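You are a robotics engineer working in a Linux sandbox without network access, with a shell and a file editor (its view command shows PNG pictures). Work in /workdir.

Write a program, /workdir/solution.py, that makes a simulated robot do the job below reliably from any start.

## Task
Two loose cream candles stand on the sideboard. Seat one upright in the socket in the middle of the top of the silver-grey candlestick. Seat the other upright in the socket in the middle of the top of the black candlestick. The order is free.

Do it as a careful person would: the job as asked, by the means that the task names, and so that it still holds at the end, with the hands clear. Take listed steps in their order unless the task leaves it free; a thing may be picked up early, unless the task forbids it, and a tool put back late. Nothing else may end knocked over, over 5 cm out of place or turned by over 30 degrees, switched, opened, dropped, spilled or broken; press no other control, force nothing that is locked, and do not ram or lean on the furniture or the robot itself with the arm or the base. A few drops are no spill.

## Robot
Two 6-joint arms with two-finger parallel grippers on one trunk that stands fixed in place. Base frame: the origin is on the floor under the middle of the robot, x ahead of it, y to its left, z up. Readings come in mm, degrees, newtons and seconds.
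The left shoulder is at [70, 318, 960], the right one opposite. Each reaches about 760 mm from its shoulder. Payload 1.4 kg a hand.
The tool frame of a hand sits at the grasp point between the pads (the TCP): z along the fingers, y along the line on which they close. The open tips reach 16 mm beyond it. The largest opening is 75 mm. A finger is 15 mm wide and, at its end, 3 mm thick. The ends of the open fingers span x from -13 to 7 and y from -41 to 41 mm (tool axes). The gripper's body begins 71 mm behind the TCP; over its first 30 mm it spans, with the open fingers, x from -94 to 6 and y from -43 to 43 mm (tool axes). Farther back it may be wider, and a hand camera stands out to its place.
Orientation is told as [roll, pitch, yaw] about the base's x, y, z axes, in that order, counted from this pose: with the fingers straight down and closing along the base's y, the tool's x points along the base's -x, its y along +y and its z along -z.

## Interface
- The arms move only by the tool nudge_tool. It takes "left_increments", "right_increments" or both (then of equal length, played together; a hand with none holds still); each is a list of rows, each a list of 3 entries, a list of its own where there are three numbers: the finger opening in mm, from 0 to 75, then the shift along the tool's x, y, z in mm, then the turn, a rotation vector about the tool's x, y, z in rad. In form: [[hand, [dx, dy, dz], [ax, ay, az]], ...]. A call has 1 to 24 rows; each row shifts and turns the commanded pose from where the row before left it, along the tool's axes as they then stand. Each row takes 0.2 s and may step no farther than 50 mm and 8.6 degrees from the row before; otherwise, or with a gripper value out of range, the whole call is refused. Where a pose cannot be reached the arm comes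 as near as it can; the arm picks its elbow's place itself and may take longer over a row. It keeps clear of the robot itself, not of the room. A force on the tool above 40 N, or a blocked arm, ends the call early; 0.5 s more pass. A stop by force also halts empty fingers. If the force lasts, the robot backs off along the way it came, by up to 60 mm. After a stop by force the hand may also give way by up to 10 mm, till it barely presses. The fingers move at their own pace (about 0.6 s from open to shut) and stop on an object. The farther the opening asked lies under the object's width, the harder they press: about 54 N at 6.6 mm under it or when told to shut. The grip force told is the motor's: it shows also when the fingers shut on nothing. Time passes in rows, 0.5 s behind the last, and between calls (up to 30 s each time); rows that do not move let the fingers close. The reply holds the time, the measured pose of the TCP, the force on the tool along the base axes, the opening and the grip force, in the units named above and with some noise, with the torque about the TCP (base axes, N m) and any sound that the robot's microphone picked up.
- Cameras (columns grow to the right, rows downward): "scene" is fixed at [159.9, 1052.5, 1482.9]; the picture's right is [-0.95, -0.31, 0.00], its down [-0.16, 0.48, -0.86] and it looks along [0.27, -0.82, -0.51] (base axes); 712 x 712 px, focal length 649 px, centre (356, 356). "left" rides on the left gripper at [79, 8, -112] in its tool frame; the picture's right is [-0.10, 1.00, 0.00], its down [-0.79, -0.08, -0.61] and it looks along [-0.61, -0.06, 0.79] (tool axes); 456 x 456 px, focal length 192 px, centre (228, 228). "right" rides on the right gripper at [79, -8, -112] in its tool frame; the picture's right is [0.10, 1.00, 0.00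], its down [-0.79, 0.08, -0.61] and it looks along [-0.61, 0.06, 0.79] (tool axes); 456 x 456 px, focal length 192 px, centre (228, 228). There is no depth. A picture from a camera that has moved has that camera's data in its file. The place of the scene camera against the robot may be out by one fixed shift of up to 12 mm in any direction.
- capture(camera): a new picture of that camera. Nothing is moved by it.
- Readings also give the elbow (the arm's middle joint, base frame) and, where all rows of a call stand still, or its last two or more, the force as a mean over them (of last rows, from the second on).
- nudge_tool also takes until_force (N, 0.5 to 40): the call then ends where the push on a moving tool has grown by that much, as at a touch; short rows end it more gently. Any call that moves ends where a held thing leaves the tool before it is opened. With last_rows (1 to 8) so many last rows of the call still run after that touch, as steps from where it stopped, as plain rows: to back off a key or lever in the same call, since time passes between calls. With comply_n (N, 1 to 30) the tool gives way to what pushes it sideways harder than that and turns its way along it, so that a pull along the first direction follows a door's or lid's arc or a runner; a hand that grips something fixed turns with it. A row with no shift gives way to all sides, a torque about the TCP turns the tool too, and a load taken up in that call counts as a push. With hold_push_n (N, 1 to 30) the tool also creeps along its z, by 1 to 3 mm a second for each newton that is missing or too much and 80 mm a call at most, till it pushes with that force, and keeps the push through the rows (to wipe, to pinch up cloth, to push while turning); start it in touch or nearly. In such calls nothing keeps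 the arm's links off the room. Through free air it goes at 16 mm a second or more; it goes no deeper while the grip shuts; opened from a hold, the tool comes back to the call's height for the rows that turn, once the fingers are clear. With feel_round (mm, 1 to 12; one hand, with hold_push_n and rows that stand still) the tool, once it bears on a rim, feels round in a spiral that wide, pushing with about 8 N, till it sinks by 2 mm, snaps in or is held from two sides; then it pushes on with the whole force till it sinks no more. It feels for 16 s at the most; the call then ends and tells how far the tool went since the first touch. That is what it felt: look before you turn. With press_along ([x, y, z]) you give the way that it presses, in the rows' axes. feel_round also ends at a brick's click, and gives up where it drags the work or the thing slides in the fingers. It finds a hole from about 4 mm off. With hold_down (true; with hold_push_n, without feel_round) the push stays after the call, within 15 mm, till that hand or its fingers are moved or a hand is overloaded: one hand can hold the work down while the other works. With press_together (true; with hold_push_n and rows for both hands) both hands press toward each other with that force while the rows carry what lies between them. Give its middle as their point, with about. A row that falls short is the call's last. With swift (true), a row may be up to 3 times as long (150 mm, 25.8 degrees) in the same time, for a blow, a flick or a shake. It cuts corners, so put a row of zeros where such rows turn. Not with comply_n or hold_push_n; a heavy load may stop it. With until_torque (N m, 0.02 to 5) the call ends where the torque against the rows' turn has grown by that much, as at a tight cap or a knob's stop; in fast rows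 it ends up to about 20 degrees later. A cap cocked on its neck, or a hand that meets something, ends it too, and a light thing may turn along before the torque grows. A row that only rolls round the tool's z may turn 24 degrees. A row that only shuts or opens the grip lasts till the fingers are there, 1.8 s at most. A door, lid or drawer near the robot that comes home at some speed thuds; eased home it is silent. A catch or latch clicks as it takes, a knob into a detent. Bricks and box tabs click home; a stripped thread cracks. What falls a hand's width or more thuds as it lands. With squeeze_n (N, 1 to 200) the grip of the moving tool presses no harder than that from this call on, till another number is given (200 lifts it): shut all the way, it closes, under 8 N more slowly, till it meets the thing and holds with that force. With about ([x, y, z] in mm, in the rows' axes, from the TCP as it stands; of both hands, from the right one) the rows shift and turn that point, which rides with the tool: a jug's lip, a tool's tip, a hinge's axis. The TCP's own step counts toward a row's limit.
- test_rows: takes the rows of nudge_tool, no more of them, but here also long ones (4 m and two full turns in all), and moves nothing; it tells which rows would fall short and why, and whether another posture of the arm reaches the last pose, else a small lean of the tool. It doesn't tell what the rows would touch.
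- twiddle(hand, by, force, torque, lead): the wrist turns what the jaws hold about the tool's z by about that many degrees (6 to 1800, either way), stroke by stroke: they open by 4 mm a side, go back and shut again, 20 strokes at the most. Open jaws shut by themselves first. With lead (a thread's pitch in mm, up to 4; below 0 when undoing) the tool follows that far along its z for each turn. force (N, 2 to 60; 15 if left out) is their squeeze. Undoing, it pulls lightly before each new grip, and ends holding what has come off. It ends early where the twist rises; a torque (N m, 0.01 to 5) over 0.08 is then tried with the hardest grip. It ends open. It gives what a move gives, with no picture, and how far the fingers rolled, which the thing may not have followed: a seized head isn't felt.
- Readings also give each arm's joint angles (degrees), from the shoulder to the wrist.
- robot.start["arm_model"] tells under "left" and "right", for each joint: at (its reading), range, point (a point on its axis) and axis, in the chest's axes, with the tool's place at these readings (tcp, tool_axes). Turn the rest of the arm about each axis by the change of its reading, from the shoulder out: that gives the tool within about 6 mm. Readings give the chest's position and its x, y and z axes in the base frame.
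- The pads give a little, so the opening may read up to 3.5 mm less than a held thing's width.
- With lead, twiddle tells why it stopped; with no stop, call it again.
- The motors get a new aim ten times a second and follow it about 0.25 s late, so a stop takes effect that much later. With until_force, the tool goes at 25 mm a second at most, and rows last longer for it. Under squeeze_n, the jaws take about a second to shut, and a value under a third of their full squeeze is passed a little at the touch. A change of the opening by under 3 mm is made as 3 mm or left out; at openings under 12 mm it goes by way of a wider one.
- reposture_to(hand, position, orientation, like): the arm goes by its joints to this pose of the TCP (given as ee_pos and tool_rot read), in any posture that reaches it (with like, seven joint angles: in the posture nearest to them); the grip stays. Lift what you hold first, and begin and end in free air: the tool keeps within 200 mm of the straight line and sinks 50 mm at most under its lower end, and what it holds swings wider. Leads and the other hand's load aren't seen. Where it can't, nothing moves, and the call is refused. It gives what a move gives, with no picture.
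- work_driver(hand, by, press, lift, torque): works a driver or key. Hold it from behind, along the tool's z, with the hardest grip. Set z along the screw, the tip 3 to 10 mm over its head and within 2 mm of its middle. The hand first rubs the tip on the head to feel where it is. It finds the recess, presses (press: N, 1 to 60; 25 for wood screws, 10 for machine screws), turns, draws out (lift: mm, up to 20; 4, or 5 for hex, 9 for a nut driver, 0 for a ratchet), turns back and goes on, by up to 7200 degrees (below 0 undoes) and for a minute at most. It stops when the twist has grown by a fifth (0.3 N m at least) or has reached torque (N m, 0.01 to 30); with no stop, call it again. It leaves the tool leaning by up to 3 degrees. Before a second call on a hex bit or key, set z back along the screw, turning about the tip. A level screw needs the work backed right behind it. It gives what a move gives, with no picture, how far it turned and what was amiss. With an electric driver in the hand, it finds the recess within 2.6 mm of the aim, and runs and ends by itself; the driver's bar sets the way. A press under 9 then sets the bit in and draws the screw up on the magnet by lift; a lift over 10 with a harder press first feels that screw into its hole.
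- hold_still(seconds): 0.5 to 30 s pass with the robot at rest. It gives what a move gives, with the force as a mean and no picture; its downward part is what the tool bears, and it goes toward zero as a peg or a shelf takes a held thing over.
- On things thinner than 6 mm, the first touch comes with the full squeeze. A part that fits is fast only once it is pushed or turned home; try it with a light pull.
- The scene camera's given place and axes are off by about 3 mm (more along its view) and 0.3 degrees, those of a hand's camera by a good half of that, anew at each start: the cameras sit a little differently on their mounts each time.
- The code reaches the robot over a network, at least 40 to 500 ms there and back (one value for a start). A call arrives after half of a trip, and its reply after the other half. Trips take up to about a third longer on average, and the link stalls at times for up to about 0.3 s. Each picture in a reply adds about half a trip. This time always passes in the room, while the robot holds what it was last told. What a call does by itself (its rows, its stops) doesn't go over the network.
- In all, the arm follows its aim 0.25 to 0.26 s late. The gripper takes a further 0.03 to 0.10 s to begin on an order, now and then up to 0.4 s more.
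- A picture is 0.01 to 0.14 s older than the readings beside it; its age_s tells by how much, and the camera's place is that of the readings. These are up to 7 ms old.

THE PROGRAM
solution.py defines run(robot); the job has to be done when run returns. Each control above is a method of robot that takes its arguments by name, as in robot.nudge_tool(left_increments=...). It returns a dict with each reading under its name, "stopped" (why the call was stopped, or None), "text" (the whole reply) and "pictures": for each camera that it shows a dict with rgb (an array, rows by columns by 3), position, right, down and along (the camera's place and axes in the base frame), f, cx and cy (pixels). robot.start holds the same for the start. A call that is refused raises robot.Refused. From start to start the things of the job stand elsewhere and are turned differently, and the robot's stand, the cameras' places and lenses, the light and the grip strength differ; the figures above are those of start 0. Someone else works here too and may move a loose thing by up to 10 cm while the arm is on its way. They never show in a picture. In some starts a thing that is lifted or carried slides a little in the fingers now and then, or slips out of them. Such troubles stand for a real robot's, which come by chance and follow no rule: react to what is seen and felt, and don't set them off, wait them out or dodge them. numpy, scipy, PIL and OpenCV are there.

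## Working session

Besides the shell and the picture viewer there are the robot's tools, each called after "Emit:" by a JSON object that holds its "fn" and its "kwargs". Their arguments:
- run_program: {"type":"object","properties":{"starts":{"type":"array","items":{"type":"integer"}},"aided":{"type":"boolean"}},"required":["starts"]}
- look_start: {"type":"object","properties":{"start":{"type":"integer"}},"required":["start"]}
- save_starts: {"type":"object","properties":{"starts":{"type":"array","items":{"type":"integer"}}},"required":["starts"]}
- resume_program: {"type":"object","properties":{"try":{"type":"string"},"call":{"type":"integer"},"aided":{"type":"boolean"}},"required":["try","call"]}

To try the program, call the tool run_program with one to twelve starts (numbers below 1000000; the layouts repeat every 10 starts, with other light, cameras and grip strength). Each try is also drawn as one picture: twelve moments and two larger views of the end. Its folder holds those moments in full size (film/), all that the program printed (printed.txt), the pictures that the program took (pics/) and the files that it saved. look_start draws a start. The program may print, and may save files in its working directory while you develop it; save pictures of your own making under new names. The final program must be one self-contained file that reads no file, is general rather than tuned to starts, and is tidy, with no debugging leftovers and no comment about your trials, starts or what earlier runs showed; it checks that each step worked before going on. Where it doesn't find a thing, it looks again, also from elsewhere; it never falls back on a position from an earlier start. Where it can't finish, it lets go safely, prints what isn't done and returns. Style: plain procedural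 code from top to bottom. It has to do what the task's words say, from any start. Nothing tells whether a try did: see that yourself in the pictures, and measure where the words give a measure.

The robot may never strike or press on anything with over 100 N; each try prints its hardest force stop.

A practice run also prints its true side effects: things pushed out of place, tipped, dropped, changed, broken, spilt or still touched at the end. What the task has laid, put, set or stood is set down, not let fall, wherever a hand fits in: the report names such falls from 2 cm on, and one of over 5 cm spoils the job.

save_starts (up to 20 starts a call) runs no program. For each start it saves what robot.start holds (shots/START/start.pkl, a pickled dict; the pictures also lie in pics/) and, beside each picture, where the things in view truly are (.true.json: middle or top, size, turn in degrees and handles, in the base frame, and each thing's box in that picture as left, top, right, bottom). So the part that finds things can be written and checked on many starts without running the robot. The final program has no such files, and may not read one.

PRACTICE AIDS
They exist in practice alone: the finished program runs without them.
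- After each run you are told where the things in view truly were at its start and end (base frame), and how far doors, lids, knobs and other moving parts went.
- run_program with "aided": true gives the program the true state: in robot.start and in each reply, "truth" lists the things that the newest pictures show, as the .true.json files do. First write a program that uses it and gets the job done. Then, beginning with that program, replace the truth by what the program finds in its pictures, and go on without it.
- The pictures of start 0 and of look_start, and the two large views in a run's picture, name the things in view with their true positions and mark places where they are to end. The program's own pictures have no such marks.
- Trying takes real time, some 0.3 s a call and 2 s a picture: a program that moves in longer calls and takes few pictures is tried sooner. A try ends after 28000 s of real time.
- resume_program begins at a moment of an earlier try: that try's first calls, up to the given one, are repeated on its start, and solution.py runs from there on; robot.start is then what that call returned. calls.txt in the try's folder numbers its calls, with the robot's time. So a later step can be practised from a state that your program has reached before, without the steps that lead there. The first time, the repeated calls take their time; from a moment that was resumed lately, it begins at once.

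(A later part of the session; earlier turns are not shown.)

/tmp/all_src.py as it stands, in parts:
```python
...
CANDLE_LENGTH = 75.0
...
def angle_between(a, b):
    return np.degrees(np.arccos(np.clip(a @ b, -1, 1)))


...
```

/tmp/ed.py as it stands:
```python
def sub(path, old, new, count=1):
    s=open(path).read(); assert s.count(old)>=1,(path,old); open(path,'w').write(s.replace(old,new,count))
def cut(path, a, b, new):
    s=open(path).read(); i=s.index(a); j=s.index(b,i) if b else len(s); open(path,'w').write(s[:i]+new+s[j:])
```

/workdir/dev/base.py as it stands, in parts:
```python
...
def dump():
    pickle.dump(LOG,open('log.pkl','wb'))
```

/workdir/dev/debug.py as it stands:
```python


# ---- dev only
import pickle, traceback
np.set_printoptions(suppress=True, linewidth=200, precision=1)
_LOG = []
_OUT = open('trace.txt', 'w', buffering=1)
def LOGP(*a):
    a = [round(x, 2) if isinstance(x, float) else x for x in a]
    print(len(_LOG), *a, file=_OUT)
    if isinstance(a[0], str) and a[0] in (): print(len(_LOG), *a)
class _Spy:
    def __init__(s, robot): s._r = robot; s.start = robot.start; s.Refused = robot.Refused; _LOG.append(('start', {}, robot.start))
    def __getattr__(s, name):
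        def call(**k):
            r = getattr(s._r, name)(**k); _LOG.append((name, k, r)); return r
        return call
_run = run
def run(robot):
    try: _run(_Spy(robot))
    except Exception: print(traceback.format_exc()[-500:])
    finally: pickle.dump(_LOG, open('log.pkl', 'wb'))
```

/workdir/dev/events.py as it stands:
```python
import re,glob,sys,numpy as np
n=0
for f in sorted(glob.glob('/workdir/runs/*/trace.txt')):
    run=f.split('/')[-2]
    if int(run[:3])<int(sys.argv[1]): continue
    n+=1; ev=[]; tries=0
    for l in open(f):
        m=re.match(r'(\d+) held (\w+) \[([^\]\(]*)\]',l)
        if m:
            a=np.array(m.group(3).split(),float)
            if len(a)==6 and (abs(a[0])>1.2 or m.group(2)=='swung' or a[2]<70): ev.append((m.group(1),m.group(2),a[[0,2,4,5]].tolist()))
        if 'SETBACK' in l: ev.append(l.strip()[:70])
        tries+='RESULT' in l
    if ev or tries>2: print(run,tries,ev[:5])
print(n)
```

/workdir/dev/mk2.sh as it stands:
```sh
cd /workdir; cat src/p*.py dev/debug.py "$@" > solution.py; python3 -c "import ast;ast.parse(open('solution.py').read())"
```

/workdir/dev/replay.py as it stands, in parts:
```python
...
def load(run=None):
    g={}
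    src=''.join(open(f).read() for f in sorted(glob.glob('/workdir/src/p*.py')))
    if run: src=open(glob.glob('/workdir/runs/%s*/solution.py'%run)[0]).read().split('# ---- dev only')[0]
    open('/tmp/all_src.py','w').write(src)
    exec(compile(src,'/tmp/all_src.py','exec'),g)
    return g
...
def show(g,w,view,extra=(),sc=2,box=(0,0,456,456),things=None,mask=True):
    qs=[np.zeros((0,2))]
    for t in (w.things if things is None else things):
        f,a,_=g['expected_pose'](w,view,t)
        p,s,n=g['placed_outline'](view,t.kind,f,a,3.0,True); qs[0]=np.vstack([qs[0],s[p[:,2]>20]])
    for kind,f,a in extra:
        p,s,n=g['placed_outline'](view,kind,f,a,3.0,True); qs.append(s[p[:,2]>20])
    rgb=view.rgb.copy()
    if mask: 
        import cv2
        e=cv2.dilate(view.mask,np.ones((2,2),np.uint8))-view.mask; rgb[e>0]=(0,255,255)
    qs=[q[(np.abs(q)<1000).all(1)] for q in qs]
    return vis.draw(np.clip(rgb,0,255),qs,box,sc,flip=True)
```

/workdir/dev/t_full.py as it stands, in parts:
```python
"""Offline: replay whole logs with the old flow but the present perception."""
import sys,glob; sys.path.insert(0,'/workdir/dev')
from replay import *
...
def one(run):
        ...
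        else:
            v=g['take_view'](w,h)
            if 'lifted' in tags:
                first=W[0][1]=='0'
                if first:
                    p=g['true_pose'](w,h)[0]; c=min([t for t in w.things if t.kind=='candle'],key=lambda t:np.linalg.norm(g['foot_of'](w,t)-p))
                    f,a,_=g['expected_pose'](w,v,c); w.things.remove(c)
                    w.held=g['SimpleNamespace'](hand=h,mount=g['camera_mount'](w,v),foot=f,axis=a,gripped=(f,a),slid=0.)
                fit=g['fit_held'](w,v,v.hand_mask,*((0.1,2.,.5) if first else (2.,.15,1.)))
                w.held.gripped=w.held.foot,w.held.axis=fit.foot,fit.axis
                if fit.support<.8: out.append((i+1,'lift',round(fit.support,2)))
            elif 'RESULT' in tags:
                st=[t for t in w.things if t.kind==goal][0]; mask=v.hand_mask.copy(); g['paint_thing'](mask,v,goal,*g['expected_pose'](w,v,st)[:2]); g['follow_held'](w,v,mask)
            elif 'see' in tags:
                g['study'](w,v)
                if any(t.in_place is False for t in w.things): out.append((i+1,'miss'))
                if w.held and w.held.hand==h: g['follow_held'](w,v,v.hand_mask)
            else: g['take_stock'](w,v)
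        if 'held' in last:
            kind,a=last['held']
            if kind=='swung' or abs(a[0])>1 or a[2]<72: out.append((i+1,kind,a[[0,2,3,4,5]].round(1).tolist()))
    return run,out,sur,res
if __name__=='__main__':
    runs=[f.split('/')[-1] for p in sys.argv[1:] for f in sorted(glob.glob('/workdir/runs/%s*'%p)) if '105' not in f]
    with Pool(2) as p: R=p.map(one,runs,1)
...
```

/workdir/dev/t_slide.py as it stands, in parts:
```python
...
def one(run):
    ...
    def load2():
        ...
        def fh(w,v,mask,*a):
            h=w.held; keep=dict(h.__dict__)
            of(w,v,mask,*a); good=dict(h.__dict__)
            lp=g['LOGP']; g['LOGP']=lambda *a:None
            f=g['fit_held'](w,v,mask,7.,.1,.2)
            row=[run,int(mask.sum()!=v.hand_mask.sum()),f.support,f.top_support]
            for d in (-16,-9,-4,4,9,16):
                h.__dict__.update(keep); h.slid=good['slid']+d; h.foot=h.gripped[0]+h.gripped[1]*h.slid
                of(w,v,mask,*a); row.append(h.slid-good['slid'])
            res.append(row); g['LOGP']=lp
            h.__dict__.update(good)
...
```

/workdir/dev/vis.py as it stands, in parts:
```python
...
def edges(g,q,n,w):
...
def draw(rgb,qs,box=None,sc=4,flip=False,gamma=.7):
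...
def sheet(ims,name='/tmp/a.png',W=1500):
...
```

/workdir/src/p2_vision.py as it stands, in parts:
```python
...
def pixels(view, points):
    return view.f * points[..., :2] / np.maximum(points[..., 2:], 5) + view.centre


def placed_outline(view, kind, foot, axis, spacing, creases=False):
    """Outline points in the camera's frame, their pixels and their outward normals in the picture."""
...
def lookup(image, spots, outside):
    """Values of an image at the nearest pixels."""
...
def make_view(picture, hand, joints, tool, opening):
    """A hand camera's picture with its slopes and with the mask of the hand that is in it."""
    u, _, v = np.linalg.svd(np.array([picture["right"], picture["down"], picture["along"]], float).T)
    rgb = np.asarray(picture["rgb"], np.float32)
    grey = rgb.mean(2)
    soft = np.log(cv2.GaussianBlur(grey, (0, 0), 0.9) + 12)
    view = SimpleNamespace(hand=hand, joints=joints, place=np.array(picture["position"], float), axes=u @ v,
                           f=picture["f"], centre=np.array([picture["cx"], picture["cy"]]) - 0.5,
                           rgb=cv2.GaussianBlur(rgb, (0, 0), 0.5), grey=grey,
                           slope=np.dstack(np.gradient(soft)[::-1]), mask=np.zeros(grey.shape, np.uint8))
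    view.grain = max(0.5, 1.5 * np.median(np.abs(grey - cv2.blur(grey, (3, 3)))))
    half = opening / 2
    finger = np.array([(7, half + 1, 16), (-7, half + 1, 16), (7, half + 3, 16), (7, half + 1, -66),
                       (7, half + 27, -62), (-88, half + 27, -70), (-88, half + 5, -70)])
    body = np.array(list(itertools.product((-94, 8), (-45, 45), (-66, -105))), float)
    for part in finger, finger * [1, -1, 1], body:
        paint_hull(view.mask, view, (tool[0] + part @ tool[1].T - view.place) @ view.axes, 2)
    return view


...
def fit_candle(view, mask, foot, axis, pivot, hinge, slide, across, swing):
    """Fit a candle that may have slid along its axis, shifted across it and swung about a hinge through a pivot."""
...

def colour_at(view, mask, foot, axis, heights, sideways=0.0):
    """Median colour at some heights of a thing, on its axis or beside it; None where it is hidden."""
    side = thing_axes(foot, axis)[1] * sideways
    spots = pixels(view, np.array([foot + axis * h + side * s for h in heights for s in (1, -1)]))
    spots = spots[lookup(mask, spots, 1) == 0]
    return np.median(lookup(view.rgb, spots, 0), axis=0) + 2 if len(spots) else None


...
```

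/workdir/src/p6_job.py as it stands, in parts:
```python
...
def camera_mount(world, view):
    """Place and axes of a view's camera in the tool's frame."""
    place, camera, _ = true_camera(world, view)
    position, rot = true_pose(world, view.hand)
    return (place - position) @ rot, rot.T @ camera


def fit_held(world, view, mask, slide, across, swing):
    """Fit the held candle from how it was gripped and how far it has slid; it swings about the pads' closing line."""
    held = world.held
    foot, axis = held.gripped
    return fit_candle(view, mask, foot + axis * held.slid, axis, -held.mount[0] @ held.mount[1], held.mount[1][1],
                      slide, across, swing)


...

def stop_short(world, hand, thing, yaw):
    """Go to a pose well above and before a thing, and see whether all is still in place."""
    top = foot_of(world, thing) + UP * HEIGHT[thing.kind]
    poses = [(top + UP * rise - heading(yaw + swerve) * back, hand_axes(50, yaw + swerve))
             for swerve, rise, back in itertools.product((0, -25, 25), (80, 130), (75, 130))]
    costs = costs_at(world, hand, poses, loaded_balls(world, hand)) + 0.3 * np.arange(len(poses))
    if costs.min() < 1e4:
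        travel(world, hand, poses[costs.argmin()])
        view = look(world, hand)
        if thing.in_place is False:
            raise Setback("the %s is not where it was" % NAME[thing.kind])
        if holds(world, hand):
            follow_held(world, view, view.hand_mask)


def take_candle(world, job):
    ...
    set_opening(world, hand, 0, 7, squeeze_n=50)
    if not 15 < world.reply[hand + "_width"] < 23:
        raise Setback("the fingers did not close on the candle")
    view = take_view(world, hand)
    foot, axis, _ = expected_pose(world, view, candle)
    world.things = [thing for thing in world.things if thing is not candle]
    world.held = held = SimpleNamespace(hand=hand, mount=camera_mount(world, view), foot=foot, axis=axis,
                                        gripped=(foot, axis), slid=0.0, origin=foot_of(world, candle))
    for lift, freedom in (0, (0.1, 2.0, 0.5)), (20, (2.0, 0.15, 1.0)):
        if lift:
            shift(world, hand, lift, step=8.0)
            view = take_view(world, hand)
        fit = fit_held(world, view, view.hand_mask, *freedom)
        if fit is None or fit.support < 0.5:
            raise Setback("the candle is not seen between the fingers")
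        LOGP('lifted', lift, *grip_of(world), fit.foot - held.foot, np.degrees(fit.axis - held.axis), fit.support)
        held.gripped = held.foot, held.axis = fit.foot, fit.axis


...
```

```bash
cd /workdir && export OMP_NUM_THREADS=1 && cat > dev/dump_held.py <<'E'
"""Save every held-candle picture with its good fit, for quick offline tests."""
import sys,glob; sys.path.insert(0,'/workdir/dev')
from replay import *
import t_full, copy
from multiprocessing import Pool
def one(run):
    res=[]
    old=t_full.load
    def load2():
        g=old(); of=g['follow_held']
        def fh(w,v,mask,*a):
            of(w,v,mask,*a)
            vv=dict(v.__dict__); vv.pop('grey'); vv['rgb']=vv['rgb'].astype(np.float16); vv['slope']=vv['slope'].astype(np.float16)
            res.append((run,vv,mask.copy(),dict(w.held.__dict__)))
        g['follow_held']=fh
        return g
    t_full.load=load2
    try: t_full.one(run)
    except Exception as e: print(run,repr(e))
    t_full.load=old
    return res
if __name__=='__main__':
    runs=[f.split('/')[-1] for p in sys.argv[1:] for f in sorted(glob.glob('/workdir/runs/%s*'%p)) if '105' not in f]
    with Pool(2) as p: R=sum(p.map(one,runs,1),[])
    pickle.dump(R,open('/tmp/held.pkl','wb')); print(len(R))
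E
python3 dev/dump_held.py 014 018 019; ls -la /tmp/held.pkl; free -g | head -2
cat > /tmp/t30.py <<'E'
import sys; sys.path.insert(0,'/workdir/dev')
from replay import *
from types import SimpleNamespace as NS
g=load(); R=pickle.load(open('/tmp/held.pkl','rb'))
import random; random.seed(int(sys.argv[1]))
idx=[i for i,r in enumerate(R) if any(s in r[0] for s in sys.argv[2:])] if len(sys.argv)>2 else range(len(R))
ims=[]
for i in sorted(random.sample(list(idx),min(24,len(idx)))):
    run,vv,mask,h=R[i]; v=NS(**vv); v.rgb=v.rgb.astype(np.float32); h=NS(**h)
    p,s,n=g['placed_outline'](v,'candle',h.foot,h.axis,5.0,True)
    c=g['pixels'](v,-h.mount[0]@h.mount[1])
    rgb=v.rgb.copy(); import cv2
    e=cv2.dilate(mask,np.ones((2,2),np.uint8))-mask; rgb[e>0]=(0,200,200)
    im=vis.draw(np.clip(rgb,0,255),[s],np.r_[c-[30,100],c+[30,100]],2,flip=True).copy()
    cv2.putText(im,str(i),(2,14),0,.5,(255,255,0),1); ims.append(im)
vis.sheet(ims)
E
python3 /tmp/t30.py 1
```

```text
355
-rw-r--r-- 1 agent agent 959983315 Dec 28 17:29 /tmp/held.pkl
               total        used        free      shared  buff/cache   available
Mem:               3           0           1           0           1           3
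```

View /tmp/a.png

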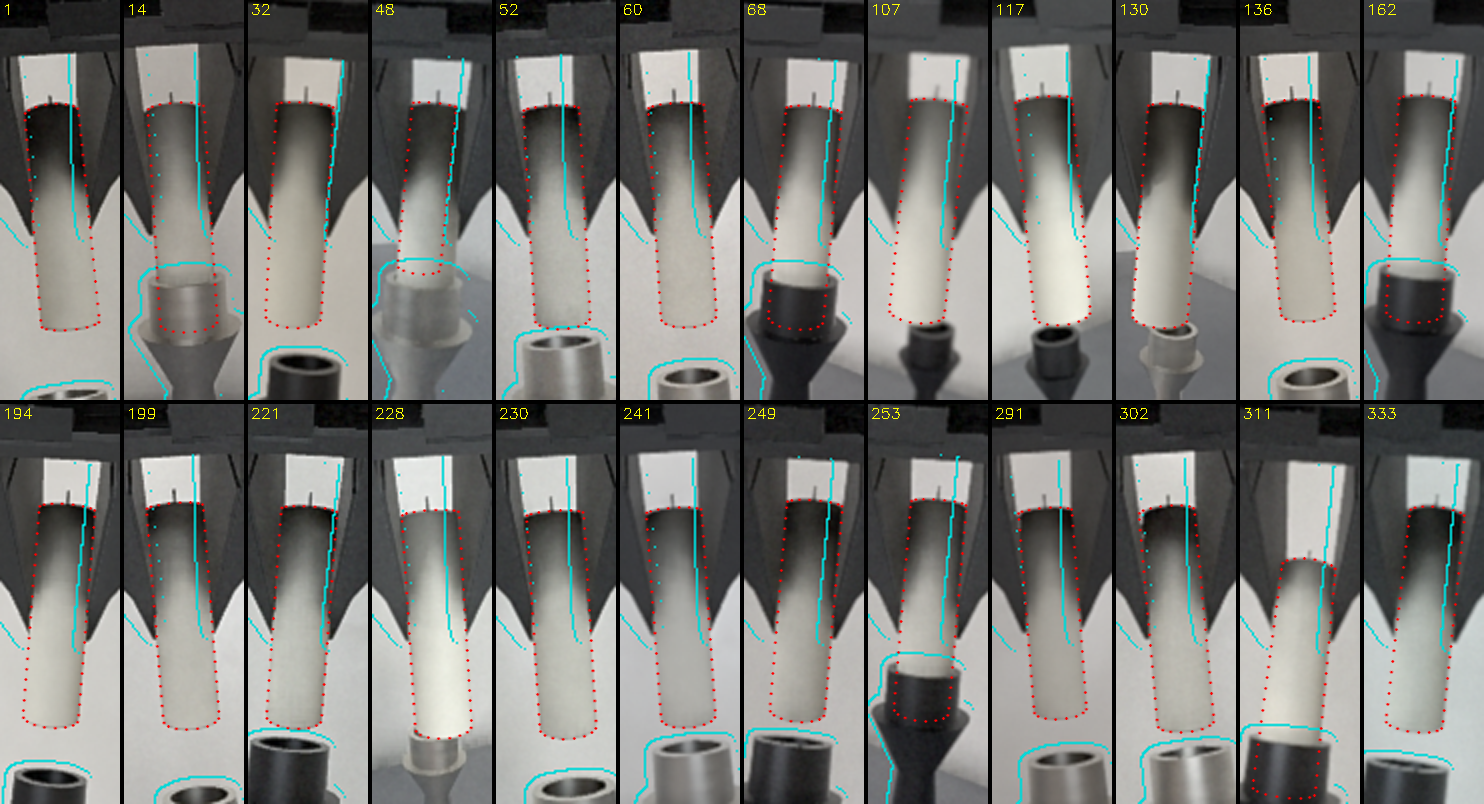

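```bash
cd /workdir && export OMP_NUM_THREADS=1 && cat > /tmp/shrink.py <<'E'
import pickle,numpy as np
R=pickle.load(open('/tmp/held.pkl','rb'))
out=[]
for run,vv,mask,h in R:
    vv=dict(vv); vv.pop('slope'); vv['rgb']=np.clip(np.rint(vv['rgb'].astype(np.float32)),0,255).astype(np.uint8)
    out.append((run,vv,mask,h))
print([(i,r[0],round(r[3]['slid'],1),round(float(np.degrees(np.arccos(min(1,r[3]['axis']@r[3]['gripped'][1])))),1)) for i,r in enumerate(R) if abs(r[3]['slid'])>1.5 or np.degrees(np.arccos(min(1,r[3]['axis']@r[3]['gripped'][1])))>1])
E
python3 /tmp/shrink.py; ls runs | grep 014; python3 dev/t_full.py 014
```

```text
[(20, '014_start68', np.float64(-12.1), 0.2), (21, '014_start68', np.float64(-12.3), 0.1), (22, '014_start68', np.float64(-12.2), 0.1), (23, '014_start68', np.float64(-12.2), 0.1), (24, '014_start68', np.float64(-12.3), 0.1), (25, '014_start68', np.float64(-12.3), 0.1), (26, '014_start68', np.float64(-12.3), 0.1), (27, '014_start68', np.float64(-12.4), 0.1), (28, '014_start68', np.float64(-12.2), 0.1), (29, '014_start68', np.float64(-12.2), 0.1), (30, '014_start68', np.float64(-12.4), 0.1)]
014_start65
014_start67
014_start68
014_start71
014_start72
014_start73
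014_start77
014_start78
014_start68 [(33, 'slid', [-12.1, 87.5, -12.2, 1.0, 87.5])]
014_start71 [(33, 'miss'), (57, 'miss'), (66, 'lift', (0.67)), (68, 'lift', (0.56)), (70, 'slid', [0.1, 64.7, -0.0, 2.2, 62.0]), (72, 'slid', [0.2, 68.0, 0.5, 3.6, 72.0]), (75, 'slid', [0.0, 67.1, 0.3, 3.5, 66.7]), (77, 'slid', [-0.1, 62.5, -0.1, 3.6, 65.3]), (91, 'slid', [0.1, 68.4, 0.2, 2.3, 70.2])]
014_start78 [(221, 'lift', (0.78)), (223, 'lift', (0.79))]
69 surprise [1.65 4.92 9.62 9.97] rim residual rms [0.09 0.17 0.24]
```

```bash
cd /workdir && export OMP_NUM_THREADS=1 && cp bak/src_020pre/p2_vision.py src/p2_vision.py && python3 - <<'E'
exec(open('/tmp/ed.py').read())
p='src/p2_vision.py'
sub(p,'''def colour_at(''','''def find_slide(view, mask, foot, axis):
    """The shift along its axis that puts the ends of a candle best on crisp edges."""
    shifts = np.arange(-26, 12, 0.25)
    points, _, normals = placed_outline(view, "candle", foot, axis, 1.0)
    heights = (points - foot) @ axis
    slope = view.slope * (mask == 0)[..., None]
    scores = -0.01 * np.abs(shifts)
    for end, worth in (heights < 0.1, 0.5), (heights > CANDLE_LENGTH - 0.1, 1.0):
        found = lookup(slope, pixels(view, points[end] + shifts[:, None, None] * axis), 0)
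        strength = np.abs((found * normals[end]).sum((1, 2))) / max(end.sum(), 1)
        scores += worth * strength / (strength + 0.03)
    return shifts[scores.argmax()]


def colour_at(''')
E
cat > /tmp/t31.py <<'E'
import sys; sys.path.insert(0,'/workdir/dev')
from replay import *
from types import SimpleNamespace as NS
g=load(); R=pickle.load(open('/tmp/held.pkl','rb'))
E=[]
for i,(run,vv,mask,h) in enumerate(R):
    v=NS(**vv); v.rgb=v.rgb.astype(np.float32); v.slope=v.slope.astype(np.float32); h=NS(**h)
    e=[g['find_slide'](v,mask,h.foot+d*h.axis,h.axis)+d for d in (-10,-5,0,5,12,18,24)]
    E.append(e)
    if np.abs(e).max()>1.5: print(i,run,np.array(e))
E=np.array(E); print((np.abs(E)>1.5).sum(0),np.median(E,0),np.percentile(np.abs(E),95,axis=0))
E
python3 /tmp/t31.py | tail -50
```

```text
4 014_start65 [-0.8 -0.8 -0.5 -0.5 18.  18.  18. ]
9 014_start65 [-0.5 -0.5 -0.2 -0.2 12.8 12.8 12.8]
19 014_start67 [-0.2 -0.2 -0.2 -0.2 -0.2 -0.2 35.8]
35 014_start68 [-0.2 -0.2 -0.2 14.  14.  14.  14. ]
38 014_start68 [-0.2 -0.2 -0.2  0.  14.5 14.5 14.5]
40 014_start71 [-0.2 -0.2 -0.2 -0.2 -0.2 16.2 16.2]
43 014_start71 [-0.2 -0.2 -0.2 -0.2 16.  16.  16. ]
44 014_start71 [-0.8 -0.8  0.   0.2  0.2 18.8 19. ]
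45 014_start71 [-1.2 -1.2 -1.  -1.  18.5 18.5 18.8]
46 014_start71 [-0.8 -0.8  0.   0.  18.8 18.8 18.8]
47 014_start71 [-0.8 -0.8 -0.8 -0.8 18.5 18.5 18.5]
48 014_start71 [-1.  -1.   0.   0.  18.5 18.2 18.5]
53 014_start72 [-0.5 -0.2  0.   0.  16.8 16.8 16.8]
55 014_start72 [-1.  -1.  -0.5 -0.5 -0.5 -0.5 21. ]
58 014_start72 [-0.5 -0.5 -0.2 -0.2 20.5 20.5 20.5]
63 014_start73 [-0.2 -0.2 -0.2 -0.2 17.  17.  17. ]
68 014_start73 [-0.2 -0.2 -0.2 -0.2 15.5 15.8 15.8]
139 018_start102 [-0.2 -0.2  0.  -0.2 14.8 14.8 14.8]
167 018_start104 [-0.2 -0.2  0.   0.  20.8 20.8 20.8]
172 018_start106 [-0.5 -0.5  0.   0.   0.  15.8 15.8]
202 018_start109 [-0.2 -0.2  0.   0.  15.5 15.5 15.5]
232 019_start112 [ 0.   0.   0.   0.  17.5 17.5 17.5]
237 019_start112 [-0.5 -0.5 -0.2 -0.2 15.5 15.5 15.5]
247 019_start113 [-0.5 -0.5 -0.5 -0.5 13.8 13.8 13.8]
248 019_start113 [ 0.2 -0.2 -0.2 -0.2 13.8 14.2 14.2]
250 019_start113 [-0.5 -0.8 -0.2 -0.2 13.5 13.8 13.8]
251 019_start113 [-0.5 -0.5 -0.2 13.8 13.8 14.2 14.2]
252 019_start113 [ 0.   0.   0.   0.   0.  13.8 13.8]
253 019_start113 [-0.5 -0.5 -0.2 -0.2 13.5 13.5 13.5]
254 019_start113 [-0.5 -0.8 -0.2 13.8 13.8 13.8 13.8]
255 019_start113 [ 0.5 -0.2 -0.2 -0.2 13.8 13.8 13.8]
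256 019_start113 [-0.8 -0.8 -0.2 -0.2 14.8 14.8 14.8]
259 019_start113 [-0.8 -0.8 -0.2 -0.2 13.5 13.8 13.8]
262 019_start113 [-0.8 -0.8 -0.2 13.5 13.5 13.5 13.5]
265 019_start113 [-0.8 -0.8 -0.2 -0.2 14.2 14.2 14.2]
267 019_start113 [ 0.5  0.2  0.2  0.2 13.5 14.  14. ]
268 019_start113 [-0.8 -0.8 -0.2 -0.2 13.5 13.5 13.5]
284 019_start115 [ 0.2  0.2  0.2  0.2 11.5 11.5 11.5]
288 019_start115 [-0.2 -0.2 -0.2 -0.2 11.  11.  11. ]
324 019_start118 [-0.2 -0.2 -0.2 -0.2 13.8 13.8 13.8]
329 019_start119 [-0.2 -0.2  0.   0.  16.8 16.8 16.8]
349 019_start125 [-0.5 -0.5 -0.2 -0.2 19.5 19.5 19.5]
[ 0  0  0  4 36 40 42] [-0.2 -0.2 -0.2 -0.2 -0.2 -0.2 -0.2] [ 0.8  0.8  0.8  0.8 14.6 15.5 15.8]
```

```bash
cd /workdir && export OMP_NUM_THREADS=1 && cat > /tmp/t31.py <<'E'
import sys; sys.path.insert(0,'/workdir/dev')
from replay import *
import itertools
from types import SimpleNamespace as NS
g=load(); R=pickle.load(open('/tmp/held.pkl','rb'))
for z in (-64,-62,-60):
  E=[]
  for i,(run,vv,mask,h) in enumerate(R):
    v=NS(**vv); v.slope=v.slope.astype(np.float32); h=NS(**h); mask=mask.copy()
    body = np.array(list(itertools.product((-94, 8), (-45, 45), (z, -105))), float)
    g['paint_hull'](mask,v,(body-h.mount[0])@h.mount[1],2)
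    e=[g['find_slide'](v,mask,h.foot+d*h.axis,h.axis)+d for d in (-10,-5,0,5,12,18,24)]
    E.append(e)
    if np.abs(e).max()>1.5 and z==-62: print(i,run,np.array(e))
  E=np.array(E); print(z,(np.abs(E)>1.5).sum(0),np.median(E,0),np.percentile(np.abs(E),95,axis=0))
E
python3 /tmp/t31.py | tail -50
```

```text
-64 [0 0 0 0 0 0 1] [-0.2 -0.2 -0.2 -0.2 -0.2 -0.2 -0.2] [0.8 0.8 0.8 0.8 0.8 0.8 0.8]
-62 [0 0 0 0 0 0 0] [-0.2 -0.2 -0.2 -0.2 -0.2 -0.2 -0.2] [0.8 0.8 0.8 0.8 0.8 0.8 0.8]
-60 [0 0 0 0 0 0 0] [-0.2 -0.2 -0.2 -0.2 -0.2 -0.2 -0.2] [0.8 0.8 0.8 0.8 0.8 0.8 0.8]
```

```bash
cd /workdir && export OMP_NUM_THREADS=1 && python3 - <<'E'
exec(open('/tmp/ed.py').read())
sub('src/p2_vision.py','(-45, 45), (-66, -105)','(-45, 45), (-62, -105)')
p='src/p6_job.py'
cut(p,'def fit_held(','def stop_short(','''def fit_held(world, view, mask, across, swing, standing=False):
    """Fit the held candle from how it was gripped: it slides along its axis and swings about the pads' closing line."""
    held = world.held
    foot, axis = held.gripped
    if not standing:
        foot = foot + axis * (held.slid + find_slide(view, mask, held.foot, held.axis))
    return fit_candle(view, mask, foot, axis, -held.mount[0] @ held.mount[1], held.mount[1][1],
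                      0.1 if standing else 0.8, across, swing)


def follow_held(world, view, mask, loosely=False):
    """Keep up with a candle that slides or swings in the fingers."""
    held = world.held
    held.mount = camera_mount(world, view)
    slid, swung = fit_held(world, view, mask, 0.1, 0.2), fit_held(world, view, mask, 0.3, 6.0)
    if slid is None or swung is None:
        return
    fit = swung if loosely or swung.support > slid.support + 0.2 else slid
    LOGP('held', 'swung' if fit is swung else 'slid', np.array([((f.foot - held.foot) @ held.axis, angle_between(f.axis, held.axis), 100 * f.support) for f in (slid, swung)]).ravel())
    if fit.support > 0.5:
        held.foot, held.axis = fit.foot, fit.axis
        held.slid = (fit.foot - held.gripped[0]) @ held.gripped[1]


''')
sub(p,'for lift, freedom in (0, (0.1, 2.0, 0.5)), (20, (2.0, 0.15, 1.0)):','for lift, across, swing in (0, 2.0, 0.5), (20, 0.15, 1.0):')
sub(p,'fit = fit_held(world, view, view.hand_mask, *freedom)','fit = fit_held(world, view, view.hand_mask, across, swing, standing=not lift)')
p='dev/t_full.py'
sub(p,"*((0.1,2.,.5) if first else (2.,.15,1.)))","*((2.,.5,True) if first else (.15,1.)))\n                if not first and abs((fit.foot-w.held.foot)@fit.axis)>1.2: out.append((i+1,'liftslide',round((fit.foot-w.held.foot)@fit.axis,1)))")
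E
python3 dev/t_full.py 013 014 018 019;  python3 dev/t_slide.py 018 019 | head -30
```

```text
multiprocessing.pool.RemoteTraceback: 
"""
Traceback (most recent call last):
  File "/workdir/dev/t_full.py", line 44, in one
    fit=g['fit_held'](w,v,v.hand_mask,*((2.,.5,True) if first else (.15,1.)))
  File "/tmp/all_src.py", line 1045, in fit_held
    foot, axis = held.gripped
                 ^^^^^^^^^^^^
AttributeError: 'NoneType' object has no attribute 'gripped'
"""

The above exception was the direct cause of the following exception:

Traceback (most recent call last):
  File "/workdir/dev/t_full.py", line 61, in <module>
    with Pool(2) as p: R=p.map(one,runs,1)
                         ~~~~~^^^^^^^^^^^^
AttributeError: 'NoneType' object has no attribute 'gripped'
multiprocessing.pool.RemoteTraceback: 
"""
Traceback (most recent call last):
  File "/workdir/dev/t_slide.py", line 25, in one
    t_full.one(run); t_full.load=old
    ~~~~~~~~~~^^^^^
  File "/workdir/dev/t_full.py", line 53, in one
    if w.held and w.held.hand==h: g['follow_held'](w,v,v.hand_mask)
                                  ~~~~~~~~~~~~~~~~^^^^^^^^^^^^^^^^^
  File "/workdir/dev/t_slide.py", line 16, in fh
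    row=[run,int(mask.sum()!=v.hand_mask.sum()),f.support,f.top_support]
                                                          ^^^^^^^^^^^^^
AttributeError: 'types.SimpleNamespace' object has no attribute 'top_support'
"""

The above exception was the direct cause of the following exception:

Traceback (most recent call last):
  File "/workdir/dev/t_slide.py", line 29, in <module>
    with Pool(2) as p: R=sum(p.map(one,runs,1),[])
                             ~~~~~^^^^^^^^^^^^
AttributeError: 'types.SimpleNamespace' object has no attribute 'top_support'
```

```bash
cd /workdir && export OMP_NUM_THREADS=1 && sed -i "s/f=g\['fit_held'\](w,v,mask,7.,.1,.2)/f=g['fit_held'](w,v,mask,.1,.2)/; s/f.top_support/f.sight/; s/(-16,-9,-4,4,9,16)/(-9,-4,4,9,16,22)/" dev/t_slide.py && rm /tmp/held.pkl; python3 dev/t_full.py 014 018 019;  python3 dev/t_slide.py 018 019 | head -30
```

```text
014_start68 [(33, 'slid', [-12.1, 88.4, -12.2, 0.7, 87.5])]
014_start71 [(33, 'miss'), (57, 'miss'), (66, 'lift', (0.72)), (68, 'liftslide', (6.8)), (68, 'lift', (0.61)), (70, 'slid', [0.1, 58.6, 0.2, 1.0, 60.3]), (72, 'slid', [0.1, 68.0, 0.1, 0.7, 68.0]), (75, 'slid', [0.0, 62.3, 0.0, 0.5, 63.2]), (77, 'slid', [0.0, 57.6, 0.1, 0.4, 62.9]), (91, 'slid', [0.0, 66.1, 0.0, 0.1, 64.3])]
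014_start78 [(221, 'lift', (0.78)), (223, 'lift', (0.79))]
018_start107 [(99, 'swung', [0.5, 79.5, 1.0, 4.0, 100.0])]
217 surprise [ 1.5   4.71 10.5  12.56] rim residual rms [0.09 0.17 0.26]
243 support [74. 87. 98.] top [10. 13. 15. 34. 48.] bad [0 0 0 0 0 0]
```

```bash
cd /workdir && export OMP_NUM_THREADS=1 && cp -r src bak/src_020 && sh dev/mk2.sh && head -20 dev/t_sv.py && (time python3 dev/t_sv.py 018 019 2>&1 | tail -8)
```

```text
"""Offline: run perception over the logged views before the first grip."""
import sys, os, glob, pickle, time; sys.path.insert(0,'/workdir/dev')
from replay import *
from multiprocessing import Pool
L={0:[(441,383),(559,186),(561,437),(452,77)],1:[(500,86),(405,18),(399,141),(566,-164)],2:[(443,335),(458,177),(552,185),(455,79)],3:[(425,211),(391,-33),(498,293),(490,-46)],4:[(448,78),(442,133),(468,217),(437,-78)],5:[(414,108),(355,-163),(617,29),(536,-126)],6:[(420,189),(484,52),(512,270),(519,-62)],7:[(619,291),(549,28),(664,382),(635,-39)],8:[(360,42),(453,-223),(706,200),(535,-106)],9:[(504,58),(464,-31),(533,288),(545,-40)]}
def short(run):
    f='/tmp/sv/%s.pkl'%run
    if not os.path.exists(f):
        os.makedirs('/tmp/sv',exist_ok=True)
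        log=pickle.load(open('/workdir/runs/%s/log.pkl'%run,'rb')); out=[]
        for e in log:
            if e[0]=='nudge_tool' and 'squeeze_n' in e[1]: break
            out.append(e)
        pickle.dump(out,open(f,'wb'))
    return pickle.load(open(f,'rb'))
def one(run,verbose=False,hook=None):
    g=load(); g['LOGP']=lambda *a:None
    log=short(run); m=Mock(log); w=g['new_world'](m); lay=L[int(run.split('start')[1])%10]
    truth=lambda t:min([np.array(p) for p in {'candle':lay[:2],'silver':lay[2:3],'black':lay[3:]}[t.kind]],key=lambda p:np.linalg.norm(p-g['foot_of'](w,t)[:2]))
    st=dict(slack=0,miss=0,new=0,sur=[],sup=[])
014_start71 err 10.11 ex 9.93 z 5.93 n 4 lack [] slack 2 miss 0 new 4 sur 5.83 sup 0.9 low 3 t 4.2
017_start87 err 10.75 ex 7.79 z 3.48 n 4 lack [] slack 2 miss 0 new 4 sur 4.64 sup 0.92 low 1 t 3.91
018_start101 err 8.71 ex 7.98 z 4.56 n 4 lack [] slack 0 miss 0 new 5 sur 5.93 sup 0.92 low 1 t 4.43
018_start106 err 3.5 ex 2.2 z 1.07 n 4 lack [] slack 2 miss 0 new 4 sur 5.98 sup 0.92 low 1 t 4.06
019_start111 err 11.83 ex 11.35 z 6.19 n 4 lack [] slack 3 miss 0 new 4 sur 5.42 sup 0.93 low 1 t 3.8
019_start116 err 10.86 ex 4.96 z 3.07 n 4 lack [] slack 3 miss 0 new 4 sur 4.84 sup 0.92 low 1 t 3.78
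52 {'err': 9.81, 'ex': 7.69, 'z': 3.92, 'slack': 0.37, 'miss': 0.0, 'new': 4.04, 'sur': 4.63, 'sup': 0.94, 'low': 0.65, 't': 3.94}
offset mean [-0.02  0.16 -0.02  1.03  0.44 -0.62] sd [1.01 0.33 0.49 1.81 1.74 2.5 ] max [2.44 1.06 1.16 4.08 3.62 5.09]
real	1m56.039s
user	3m18.739s
sys	0m8.490s
```

Emit:
{"fn": "run_program", "kwargs": {"starts": [130,131,132,133,134,135,136,137,138,139,140,141]}}

```text
start 130: the program ran to its end; ended at 146 s after 99 calls; force stops 0; side effects: none; picture: runs/020_start130/film.png
truly, at the start (base frame, mm): candle middle [441.0, 383.0, 917.0], turned -172.0 degrees; candlestick middle [561.0, 437.0, 948.0], turned -1.0 degrees; candle middle [559.0, 186.0, 917.0], turned -32.0 degrees; candlestick middle [452.0, 77.0, 973.0], turned 82.0 degrees; potted orchid middle [561.0, -270.0, 1053.0], turned -90.0 degrees; sideboard top drawer middle [513.0, -250.0, 651.0], slid to 0.0 (shut 0.0, open 300.0); round ornament middle [550.0, 700.0, 965.0], turned -90.0 degrees; candlestick middle [520.0, -650.0, 938.0], turned -90.0 degrees; candle middle [520.0, -650.0, 1017.0], turned -90.0 degrees
truly, at the end (base frame, mm): candle middle [562.0, 437.0, 1038.0], turned -170.0 degrees; candlestick middle [561.0, 437.0, 948.0], turned -1.0 degrees; candle middle [452.0, 76.0, 1088.0], turned -52.0 degrees; candlestick middle [452.0, 77.0, 973.0], turned 82.0 degrees; potted orchid middle [561.0, -270.0, 1053.0], turned -90.0 degrees; candle middle [520.0, -650.0, 1017.0], turned -90.0 degrees
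truly, parts that move: sideboard top drawer slides from 0 (shut) to 300 (open) mm: 0 at the start, 0 to 0 on the way, 0 at the end

start 131: the program ran to its end; ended at 117 s after 96 calls; force stops 0; side effects: none; picture: runs/020_start131/film.png
truly, at the start (base frame, mm): candle middle [500.0, 86.0, 917.0], turned -108.0 degrees; candlestick middle [399.0, 141.0, 948.0], turned 63.0 degrees; candle middle [405.0, 18.0, 917.0], turned 63.0 degrees; candlestick middle [566.0, -164.0, 973.0], turned -140.0 degrees; potted orchid middle [462.0, -426.0, 1053.0], turned -90.0 degrees; sideboard top drawer middle [513.0, -250.0, 651.0], slid to 0.0 (shut 0.0, open 300.0); candlestick middle [520.0, -650.0, 938.0], turned -90.0 degrees; candle middle [520.0, -650.0, 1017.0], turned -90.0 degrees
truly, at the end (base frame, mm): candle middle [399.0, 141.0, 1038.0], turned -101.0 degrees; candlestick middle [399.0, 141.0, 948.0], turned 63.0 degrees; candle middle [566.0, -164.0, 1088.0], turned 36.0 degrees; candlestick middle [566.0, -164.0, 973.0], turned -140.0 degrees; potted orchid middle [462.0, -426.0, 1053.0], turned -90.0 degrees; candle middle [520.0, -650.0, 1017.0], turned -90.0 degrees
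truly, parts that move: sideboard top drawer slides from 0 (shut) to 300 (open) mm: 0 at the start, 0 to 0 on the way, 0 at the end

start 132: the program ran to its end; ended at 128 s after 105 calls; force stops 0; side effects: none; picture: runs/020_start132/film.png
truly, at the start (base frame, mm): candle middle [443.0, 335.0, 917.0], turned 113.0 degrees; candlestick middle [552.0, 185.0, 948.0], turned -166.0 degrees; candle middle [458.0, 177.0, 917.0], turned -99.0 degrees; candlestick middle [455.0, 79.0, 973.0], turned 100.0 degrees; potted orchid middle [561.0, -295.0, 1053.0], turned -90.0 degrees; sideboard top drawer middle [513.0, -200.0, 651.0], slid to 0.0 (shut 0.0, open 300.0); round ornament middle [550.0, 750.0, 965.0], turned -90.0 degrees; candlestick middle [520.0, -600.0, 938.0], turned -90.0 degrees; candle middle [520.0, -600.0, 1017.0], turned -90.0 degrees
truly, at the end (base frame, mm): candle middle [553.0, 185.0, 1038.0], turned 96.0 degrees; candlestick middle [552.0, 185.0, 948.0], turned -166.0 degrees; candle middle [456.0, 79.0, 1088.0], turned -110.0 degrees; candlestick middle [455.0, 79.0, 973.0], turned 100.0 degrees; potted orchid middle [561.0, -295.0, 1053.0], turned -90.0 degrees; candle middle [520.0, -600.0, 1017.0], turned -90.0 degrees
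truly, parts that move: sideboard top drawer slides from 0 (shut) to 300 (open) mm: 0 at the start, 0 to 0 on the way, 0 at the end

start 133: the program ran to its end; ended at 136 s after 96 calls; force stops 0; side effects: none; picture: runs/020_start133/film.png
truly, at the start (base frame, mm): candle middle [425.0, 211.0, 917.0], turned 6.0 degrees; candlestick middle [498.0, 293.0, 948.0], turned 96.0 degrees; candle middle [391.0, -33.0, 917.0], turned -146.0 degrees; candlestick middle [490.0, -46.0, 973.0], turned 139.0 degrees; potted orchid middle [463.0, -426.0, 1053.0], turned -90.0 degrees; sideboard top drawer middle [513.0, -250.0, 651.0], slid to 0.0 (shut 0.0, open 300.0)
truly, at the end (base frame, mm): candle middle [498.0, 293.0, 1038.0], turned 21.0 degrees; candlestick middle [498.0, 293.0, 948.0], turned 96.0 degrees; candle middle [491.0, -45.0, 1088.0], turned -156.0 degrees; candlestick middle [490.0, -46.0, 973.0], turned 139.0 degrees; potted orchid middle [463.0, -426.0, 1053.0], turned -90.0 degrees
truly, parts that move: sideboard top drawer slides from 0 (shut) to 300 (open) mm: 0 at the start, 0 to 0 on the way, 0 at the end

start 134: the program ran to its end; ended at 142 s after 96 calls; force stops 0; side effects: none; picture: runs/020_start134/film.png
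truly, at the start (base frame, mm): candle middle [448.0, 78.0, 917.0], turned -63.0 degrees; candlestick middle [468.0, 217.0, 948.0], turned 30.0 degrees; candle middle [442.0, 133.0, 917.0], turned -33.0 degrees; candlestick middle [437.0, -78.0, 973.0], turned 116.0 degrees; potted orchid middle [561.0, -348.0, 1053.0], turned -90.0 degrees; sideboard top drawer middle [513.0, -300.0, 651.0], slid to 0.0 (shut 0.0, open 300.0); round ornament middle [550.0, 650.0, 965.0], turned -90.0 degrees
truly, at the end (base frame, mm): candle middle [468.0, 217.0, 1038.0], turned -51.0 degrees; candlestick middle [468.0, 217.0, 948.0], turned 30.0 degrees; candle middle [437.0, -78.0, 1088.0], turned -83.0 degrees; candlestick middle [437.0, -78.0, 973.0], turned 116.0 degrees; potted orchid middle [561.0, -348.0, 1053.0], turned -90.0 degrees
truly, parts that move: sideboard top drawer slides from 0 (shut) to 300 (open) mm: 0 at the start, 0 to 0 on the way, 0 at the end

start 135: the program ran to its end; ended at 135 s after 115 calls; force stops 0; side effects: none; picture: runs/020_start135/film.png
truly, at the start (base frame, mm): candle middle [414.0, 108.0, 917.0], turned -14.0 degrees; candlestick middle [617.0, 29.0, 948.0], turned 177.0 degrees; candle middle [355.0, -163.0, 917.0], turned 145.0 degrees; candlestick middle [536.0, -126.0, 973.0], turned -124.0 degrees; potted orchid middle [511.0, -514.0, 1053.0], turned -90.0 degrees; candle middle [470.0, -700.0, 1017.0], turned -90.0 degrees; candlestick middle [470.0, -700.0, 938.0], turned -90.0 degrees; round ornament middle [500.0, 650.0, 965.0], turned -90.0 degrees
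truly, at the end (base frame, mm): candle middle [618.0, 29.0, 1038.0], turned -9.0 degrees; candlestick middle [617.0, 29.0, 948.0], turned 177.0 degrees; candle middle [536.0, -126.0, 1088.0], turned 137.0 degrees; candlestick middle [536.0, -126.0, 973.0], turned -124.0 degrees; potted orchid middle [511.0, -514.0, 1053.0], turned -90.0 degrees
truly, parts that move: sideboard top drawer slides from 0 (shut) to 300 (open) mm: 0 at the start, 0 to 0 on the way, 0 at the end

start 136: the program ran to its end; ended at 115 s after 96 calls; force stops 0; side effects: none; picture: runs/020_start136/film.png
truly, at the start (base frame, mm): candle middle [420.0, 189.0, 917.0], turned 64.0 degrees; candlestick middle [512.0, 270.0, 948.0], turned -47.0 degrees; candle middle [484.0, 52.0, 917.0], turned 137.0 degrees; candlestick middle [519.0, -62.0, 973.0], turned 138.0 degrees; potted orchid middle [561.0, -363.0, 1053.0], turned -90.0 degrees; sideboard top drawer middle [513.0, -250.0, 651.0], slid to 0.0 (shut 0.0, open 300.0)
truly, at the end (base frame, mm): candle middle [513.0, 270.0, 1038.0], turned 77.0 degrees; candlestick middle [512.0, 270.0, 948.0], turned -47.0 degrees; candle middle [519.0, -62.0, 1088.0], turned 126.0 degrees; candlestick middle [519.0, -62.0, 973.0], turned 138.0 degrees; potted orchid middle [561.0, -363.0, 1053.0], turned -90.0 degrees
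truly, parts that move: sideboard top drawer slides from 0 (shut) to 300 (open) mm: 0 at the start, 0 to 0 on the way, 0 at the end

start 137: the program ran to its end; ended at 137 s after 102 calls; force stops 0; side effects: none; picture: runs/020_start137/film.png
truly, at the start (base frame, mm): candle middle [619.0, 291.0, 917.0], turned -53.0 degrees; candlestick middle [664.0, 382.0, 948.0], turned -39.0 degrees; candle middle [549.0, 28.0, 917.0], turned 89.0 degrees; candlestick middle [635.0, -39.0, 973.0], turned -72.0 degrees; potted orchid middle [611.0, -333.0, 1053.0], turned -90.0 degrees; sideboard top drawer middle [563.0, -300.0, 651.0], slid to 0.0 (shut 0.0, open 300.0)
truly, at the end (base frame, mm): candle middle [664.0, 382.0, 1038.0], turned -45.0 degrees; candlestick middle [664.0, 382.0, 948.0], turned -39.0 degrees; candle middle [635.0, -39.0, 1088.0], turned 85.0 degrees; candlestick middle [635.0, -39.0, 973.0], turned -72.0 degrees; potted orchid middle [611.0, -333.0, 1053.0], turned -90.0 degrees
truly, parts that move: sideboard top drawer slides from 0 (shut) to 300 (open) mm: 0 at the start, 0 to 0 on the way, 0 at the end

start 138: the program ran to its end; ended at 155 s after 113 calls; force stops 0; side effects: none; picture: runs/020_start138/film.png
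truly, at the start (base frame, mm): candle middle [360.0, 42.0, 917.0], turned 174.0 degrees; candlestick middle [706.0, 200.0, 948.0], turned 62.0 degrees; candle middle [453.0, -223.0, 917.0], turned 27.0 degrees; candlestick middle [535.0, -106.0, 973.0], turned 95.0 degrees; potted orchid middle [561.0, -468.0, 1053.0], turned -90.0 degrees; sideboard top drawer middle [513.0, -250.0, 651.0], slid to 0.0 (shut 0.0, open 300.0)
truly, at the end (base frame, mm): candle middle [705.0, 201.0, 1038.0], turned -156.0 degrees; candlestick middle [705.0, 201.0, 948.0], turned 63.0 degrees; candle middle [535.0, -106.0, 1088.0], turned 43.0 degrees; candlestick middle [535.0, -106.0, 973.0], turned 95.0 degrees; potted orchid middle [561.0, -468.0, 1053.0], turned -90.0 degrees
truly, parts that move: sideboard top drawer slides from 0 (shut) to 300 (open) mm: 0 at the start, 0 to 0 on the way, 0 at the end

start 139: the program ran to its end; ended at 120 s after 102 calls; force stops 0; side effects: none; picture: runs/020_start139/film.png
truly, at the start (base frame, mm): candle middle [504.0, 58.0, 917.0], turned 168.0 degrees; candlestick middle [533.0, 288.0, 948.0], turned -42.0 degrees; candle middle [464.0, -31.0, 917.0], turned -161.0 degrees; candlestick middle [545.0, -40.0, 973.0], turned 45.0 degrees; potted orchid middle [513.0, -426.0, 1053.0], turned -90.0 degrees; sideboard top drawer middle [513.0, -250.0, 651.0], slid to 0.0 (shut 0.0, open 300.0); candlestick middle [520.0, -650.0, 938.0], turned -90.0 degrees; candle middle [520.0, -650.0, 1017.0], turned -90.0 degrees
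truly, at the end (base frame, mm): candle middle [533.0, 288.0, 1038.0], turned -160.0 degrees; candlestick middle [533.0, 288.0, 948.0], turned -42.0 degrees; candle middle [546.0, -40.0, 1088.0], turned -158.0 degrees; candlestick middle [545.0, -40.0, 973.0], turned 45.0 degrees; potted orchid middle [513.0, -426.0, 1053.0], turned -90.0 degrees; candle middle [520.0, -650.0, 1017.0], turned -90.0 degrees
truly, parts that move: sideboard top drawer slides from 0 (shut) to 300 (open) mm: 0 at the start, 0 to 0 on the way, 0 at the end

start 140: the program ran to its end; ended at 140 s after 99 calls; force stops 0; side effects: none; picture: runs/020_start140/film.png
truly, at the start (base frame, mm): candle middle [441.0, 383.0, 917.0], turned -172.0 degrees; candlestick middle [561.0, 437.0, 948.0], turned -1.0 degrees; candle middle [559.0, 186.0, 917.0], turned -32.0 degrees; candlestick middle [452.0, 77.0, 973.0], turned 82.0 degrees; potted orchid middle [561.0, -270.0, 1053.0], turned -90.0 degrees; sideboard top drawer middle [513.0, -250.0, 651.0], slid to 0.0 (shut 0.0, open 300.0); round ornament middle [550.0, 700.0, 965.0], turned -90.0 degrees; candlestick middle [520.0, -650.0, 938.0], turned -90.0 degrees; candle middle [520.0, -650.0, 1017.0], turned -90.0 degrees
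truly, at the end (base frame, mm): candle middle [562.0, 437.0, 1038.0], turned -169.0 degrees; candlestick middle [561.0, 437.0, 948.0], turned -1.0 degrees; candle middle [452.0, 76.0, 1088.0], turned -51.0 degrees; candlestick middle [452.0, 77.0, 973.0], turned 82.0 degrees; potted orchid middle [561.0, -270.0, 1053.0], turned -90.0 degrees; candle middle [520.0, -650.0, 1017.0], turned -90.0 degrees
truly, parts that move: sideboard top drawer slides from 0 (shut) to 300 (open) mm: 0 at the start, 0 to 0 on the way, 0 at the end

start 141: the program ran to its end; ended at 121 s after 96 calls; force stops 0; side effects: none; picture: runs/020_start141/film.png
truly, at the start (base frame, mm): candle middle [500.0, 86.0, 917.0], turned -108.0 degrees; candlestick middle [399.0, 141.0, 948.0], turned 63.0 degrees; candle middle [405.0, 18.0, 917.0], turned 63.0 degrees; candlestick middle [566.0, -164.0, 973.0], turned -140.0 degrees; potted orchid middle [462.0, -426.0, 1053.0], turned -90.0 degrees; sideboard top drawer middle [513.0, -250.0, 651.0], slid to 0.0 (shut 0.0, open 300.0); candlestick middle [520.0, -650.0, 938.0], turned -90.0 degrees
truly, at the end (base frame, mm): candle middle [399.0, 141.0, 1038.0], turned -102.0 degrees; candlestick middle [399.0, 141.0, 948.0], turned 63.0 degrees; candle middle [567.0, -164.0, 1088.0], turned 35.0 degrees; candlestick middle [566.0, -164.0, 973.0], turned -140.0 degrees; potted orchid middle [462.0, -426.0, 1053.0], turned -90.0 degrees
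truly, parts that move: sideboard top drawer slides from 0 (shut) to 300 (open) mm: 0 at the start, 0 to 0 on the way, 0 at the end
```

```bash
cd /workdir && python3 dev/events.py 20; cat runs/020_start13*/printed.txt | head; df -h /workdir | tail -1; du -sh runs
```

```text
020_start135 3 []
020_start138 3 []
12
/dev/vda        252G  6.4G   75G   8% /
4.0G	runs
```

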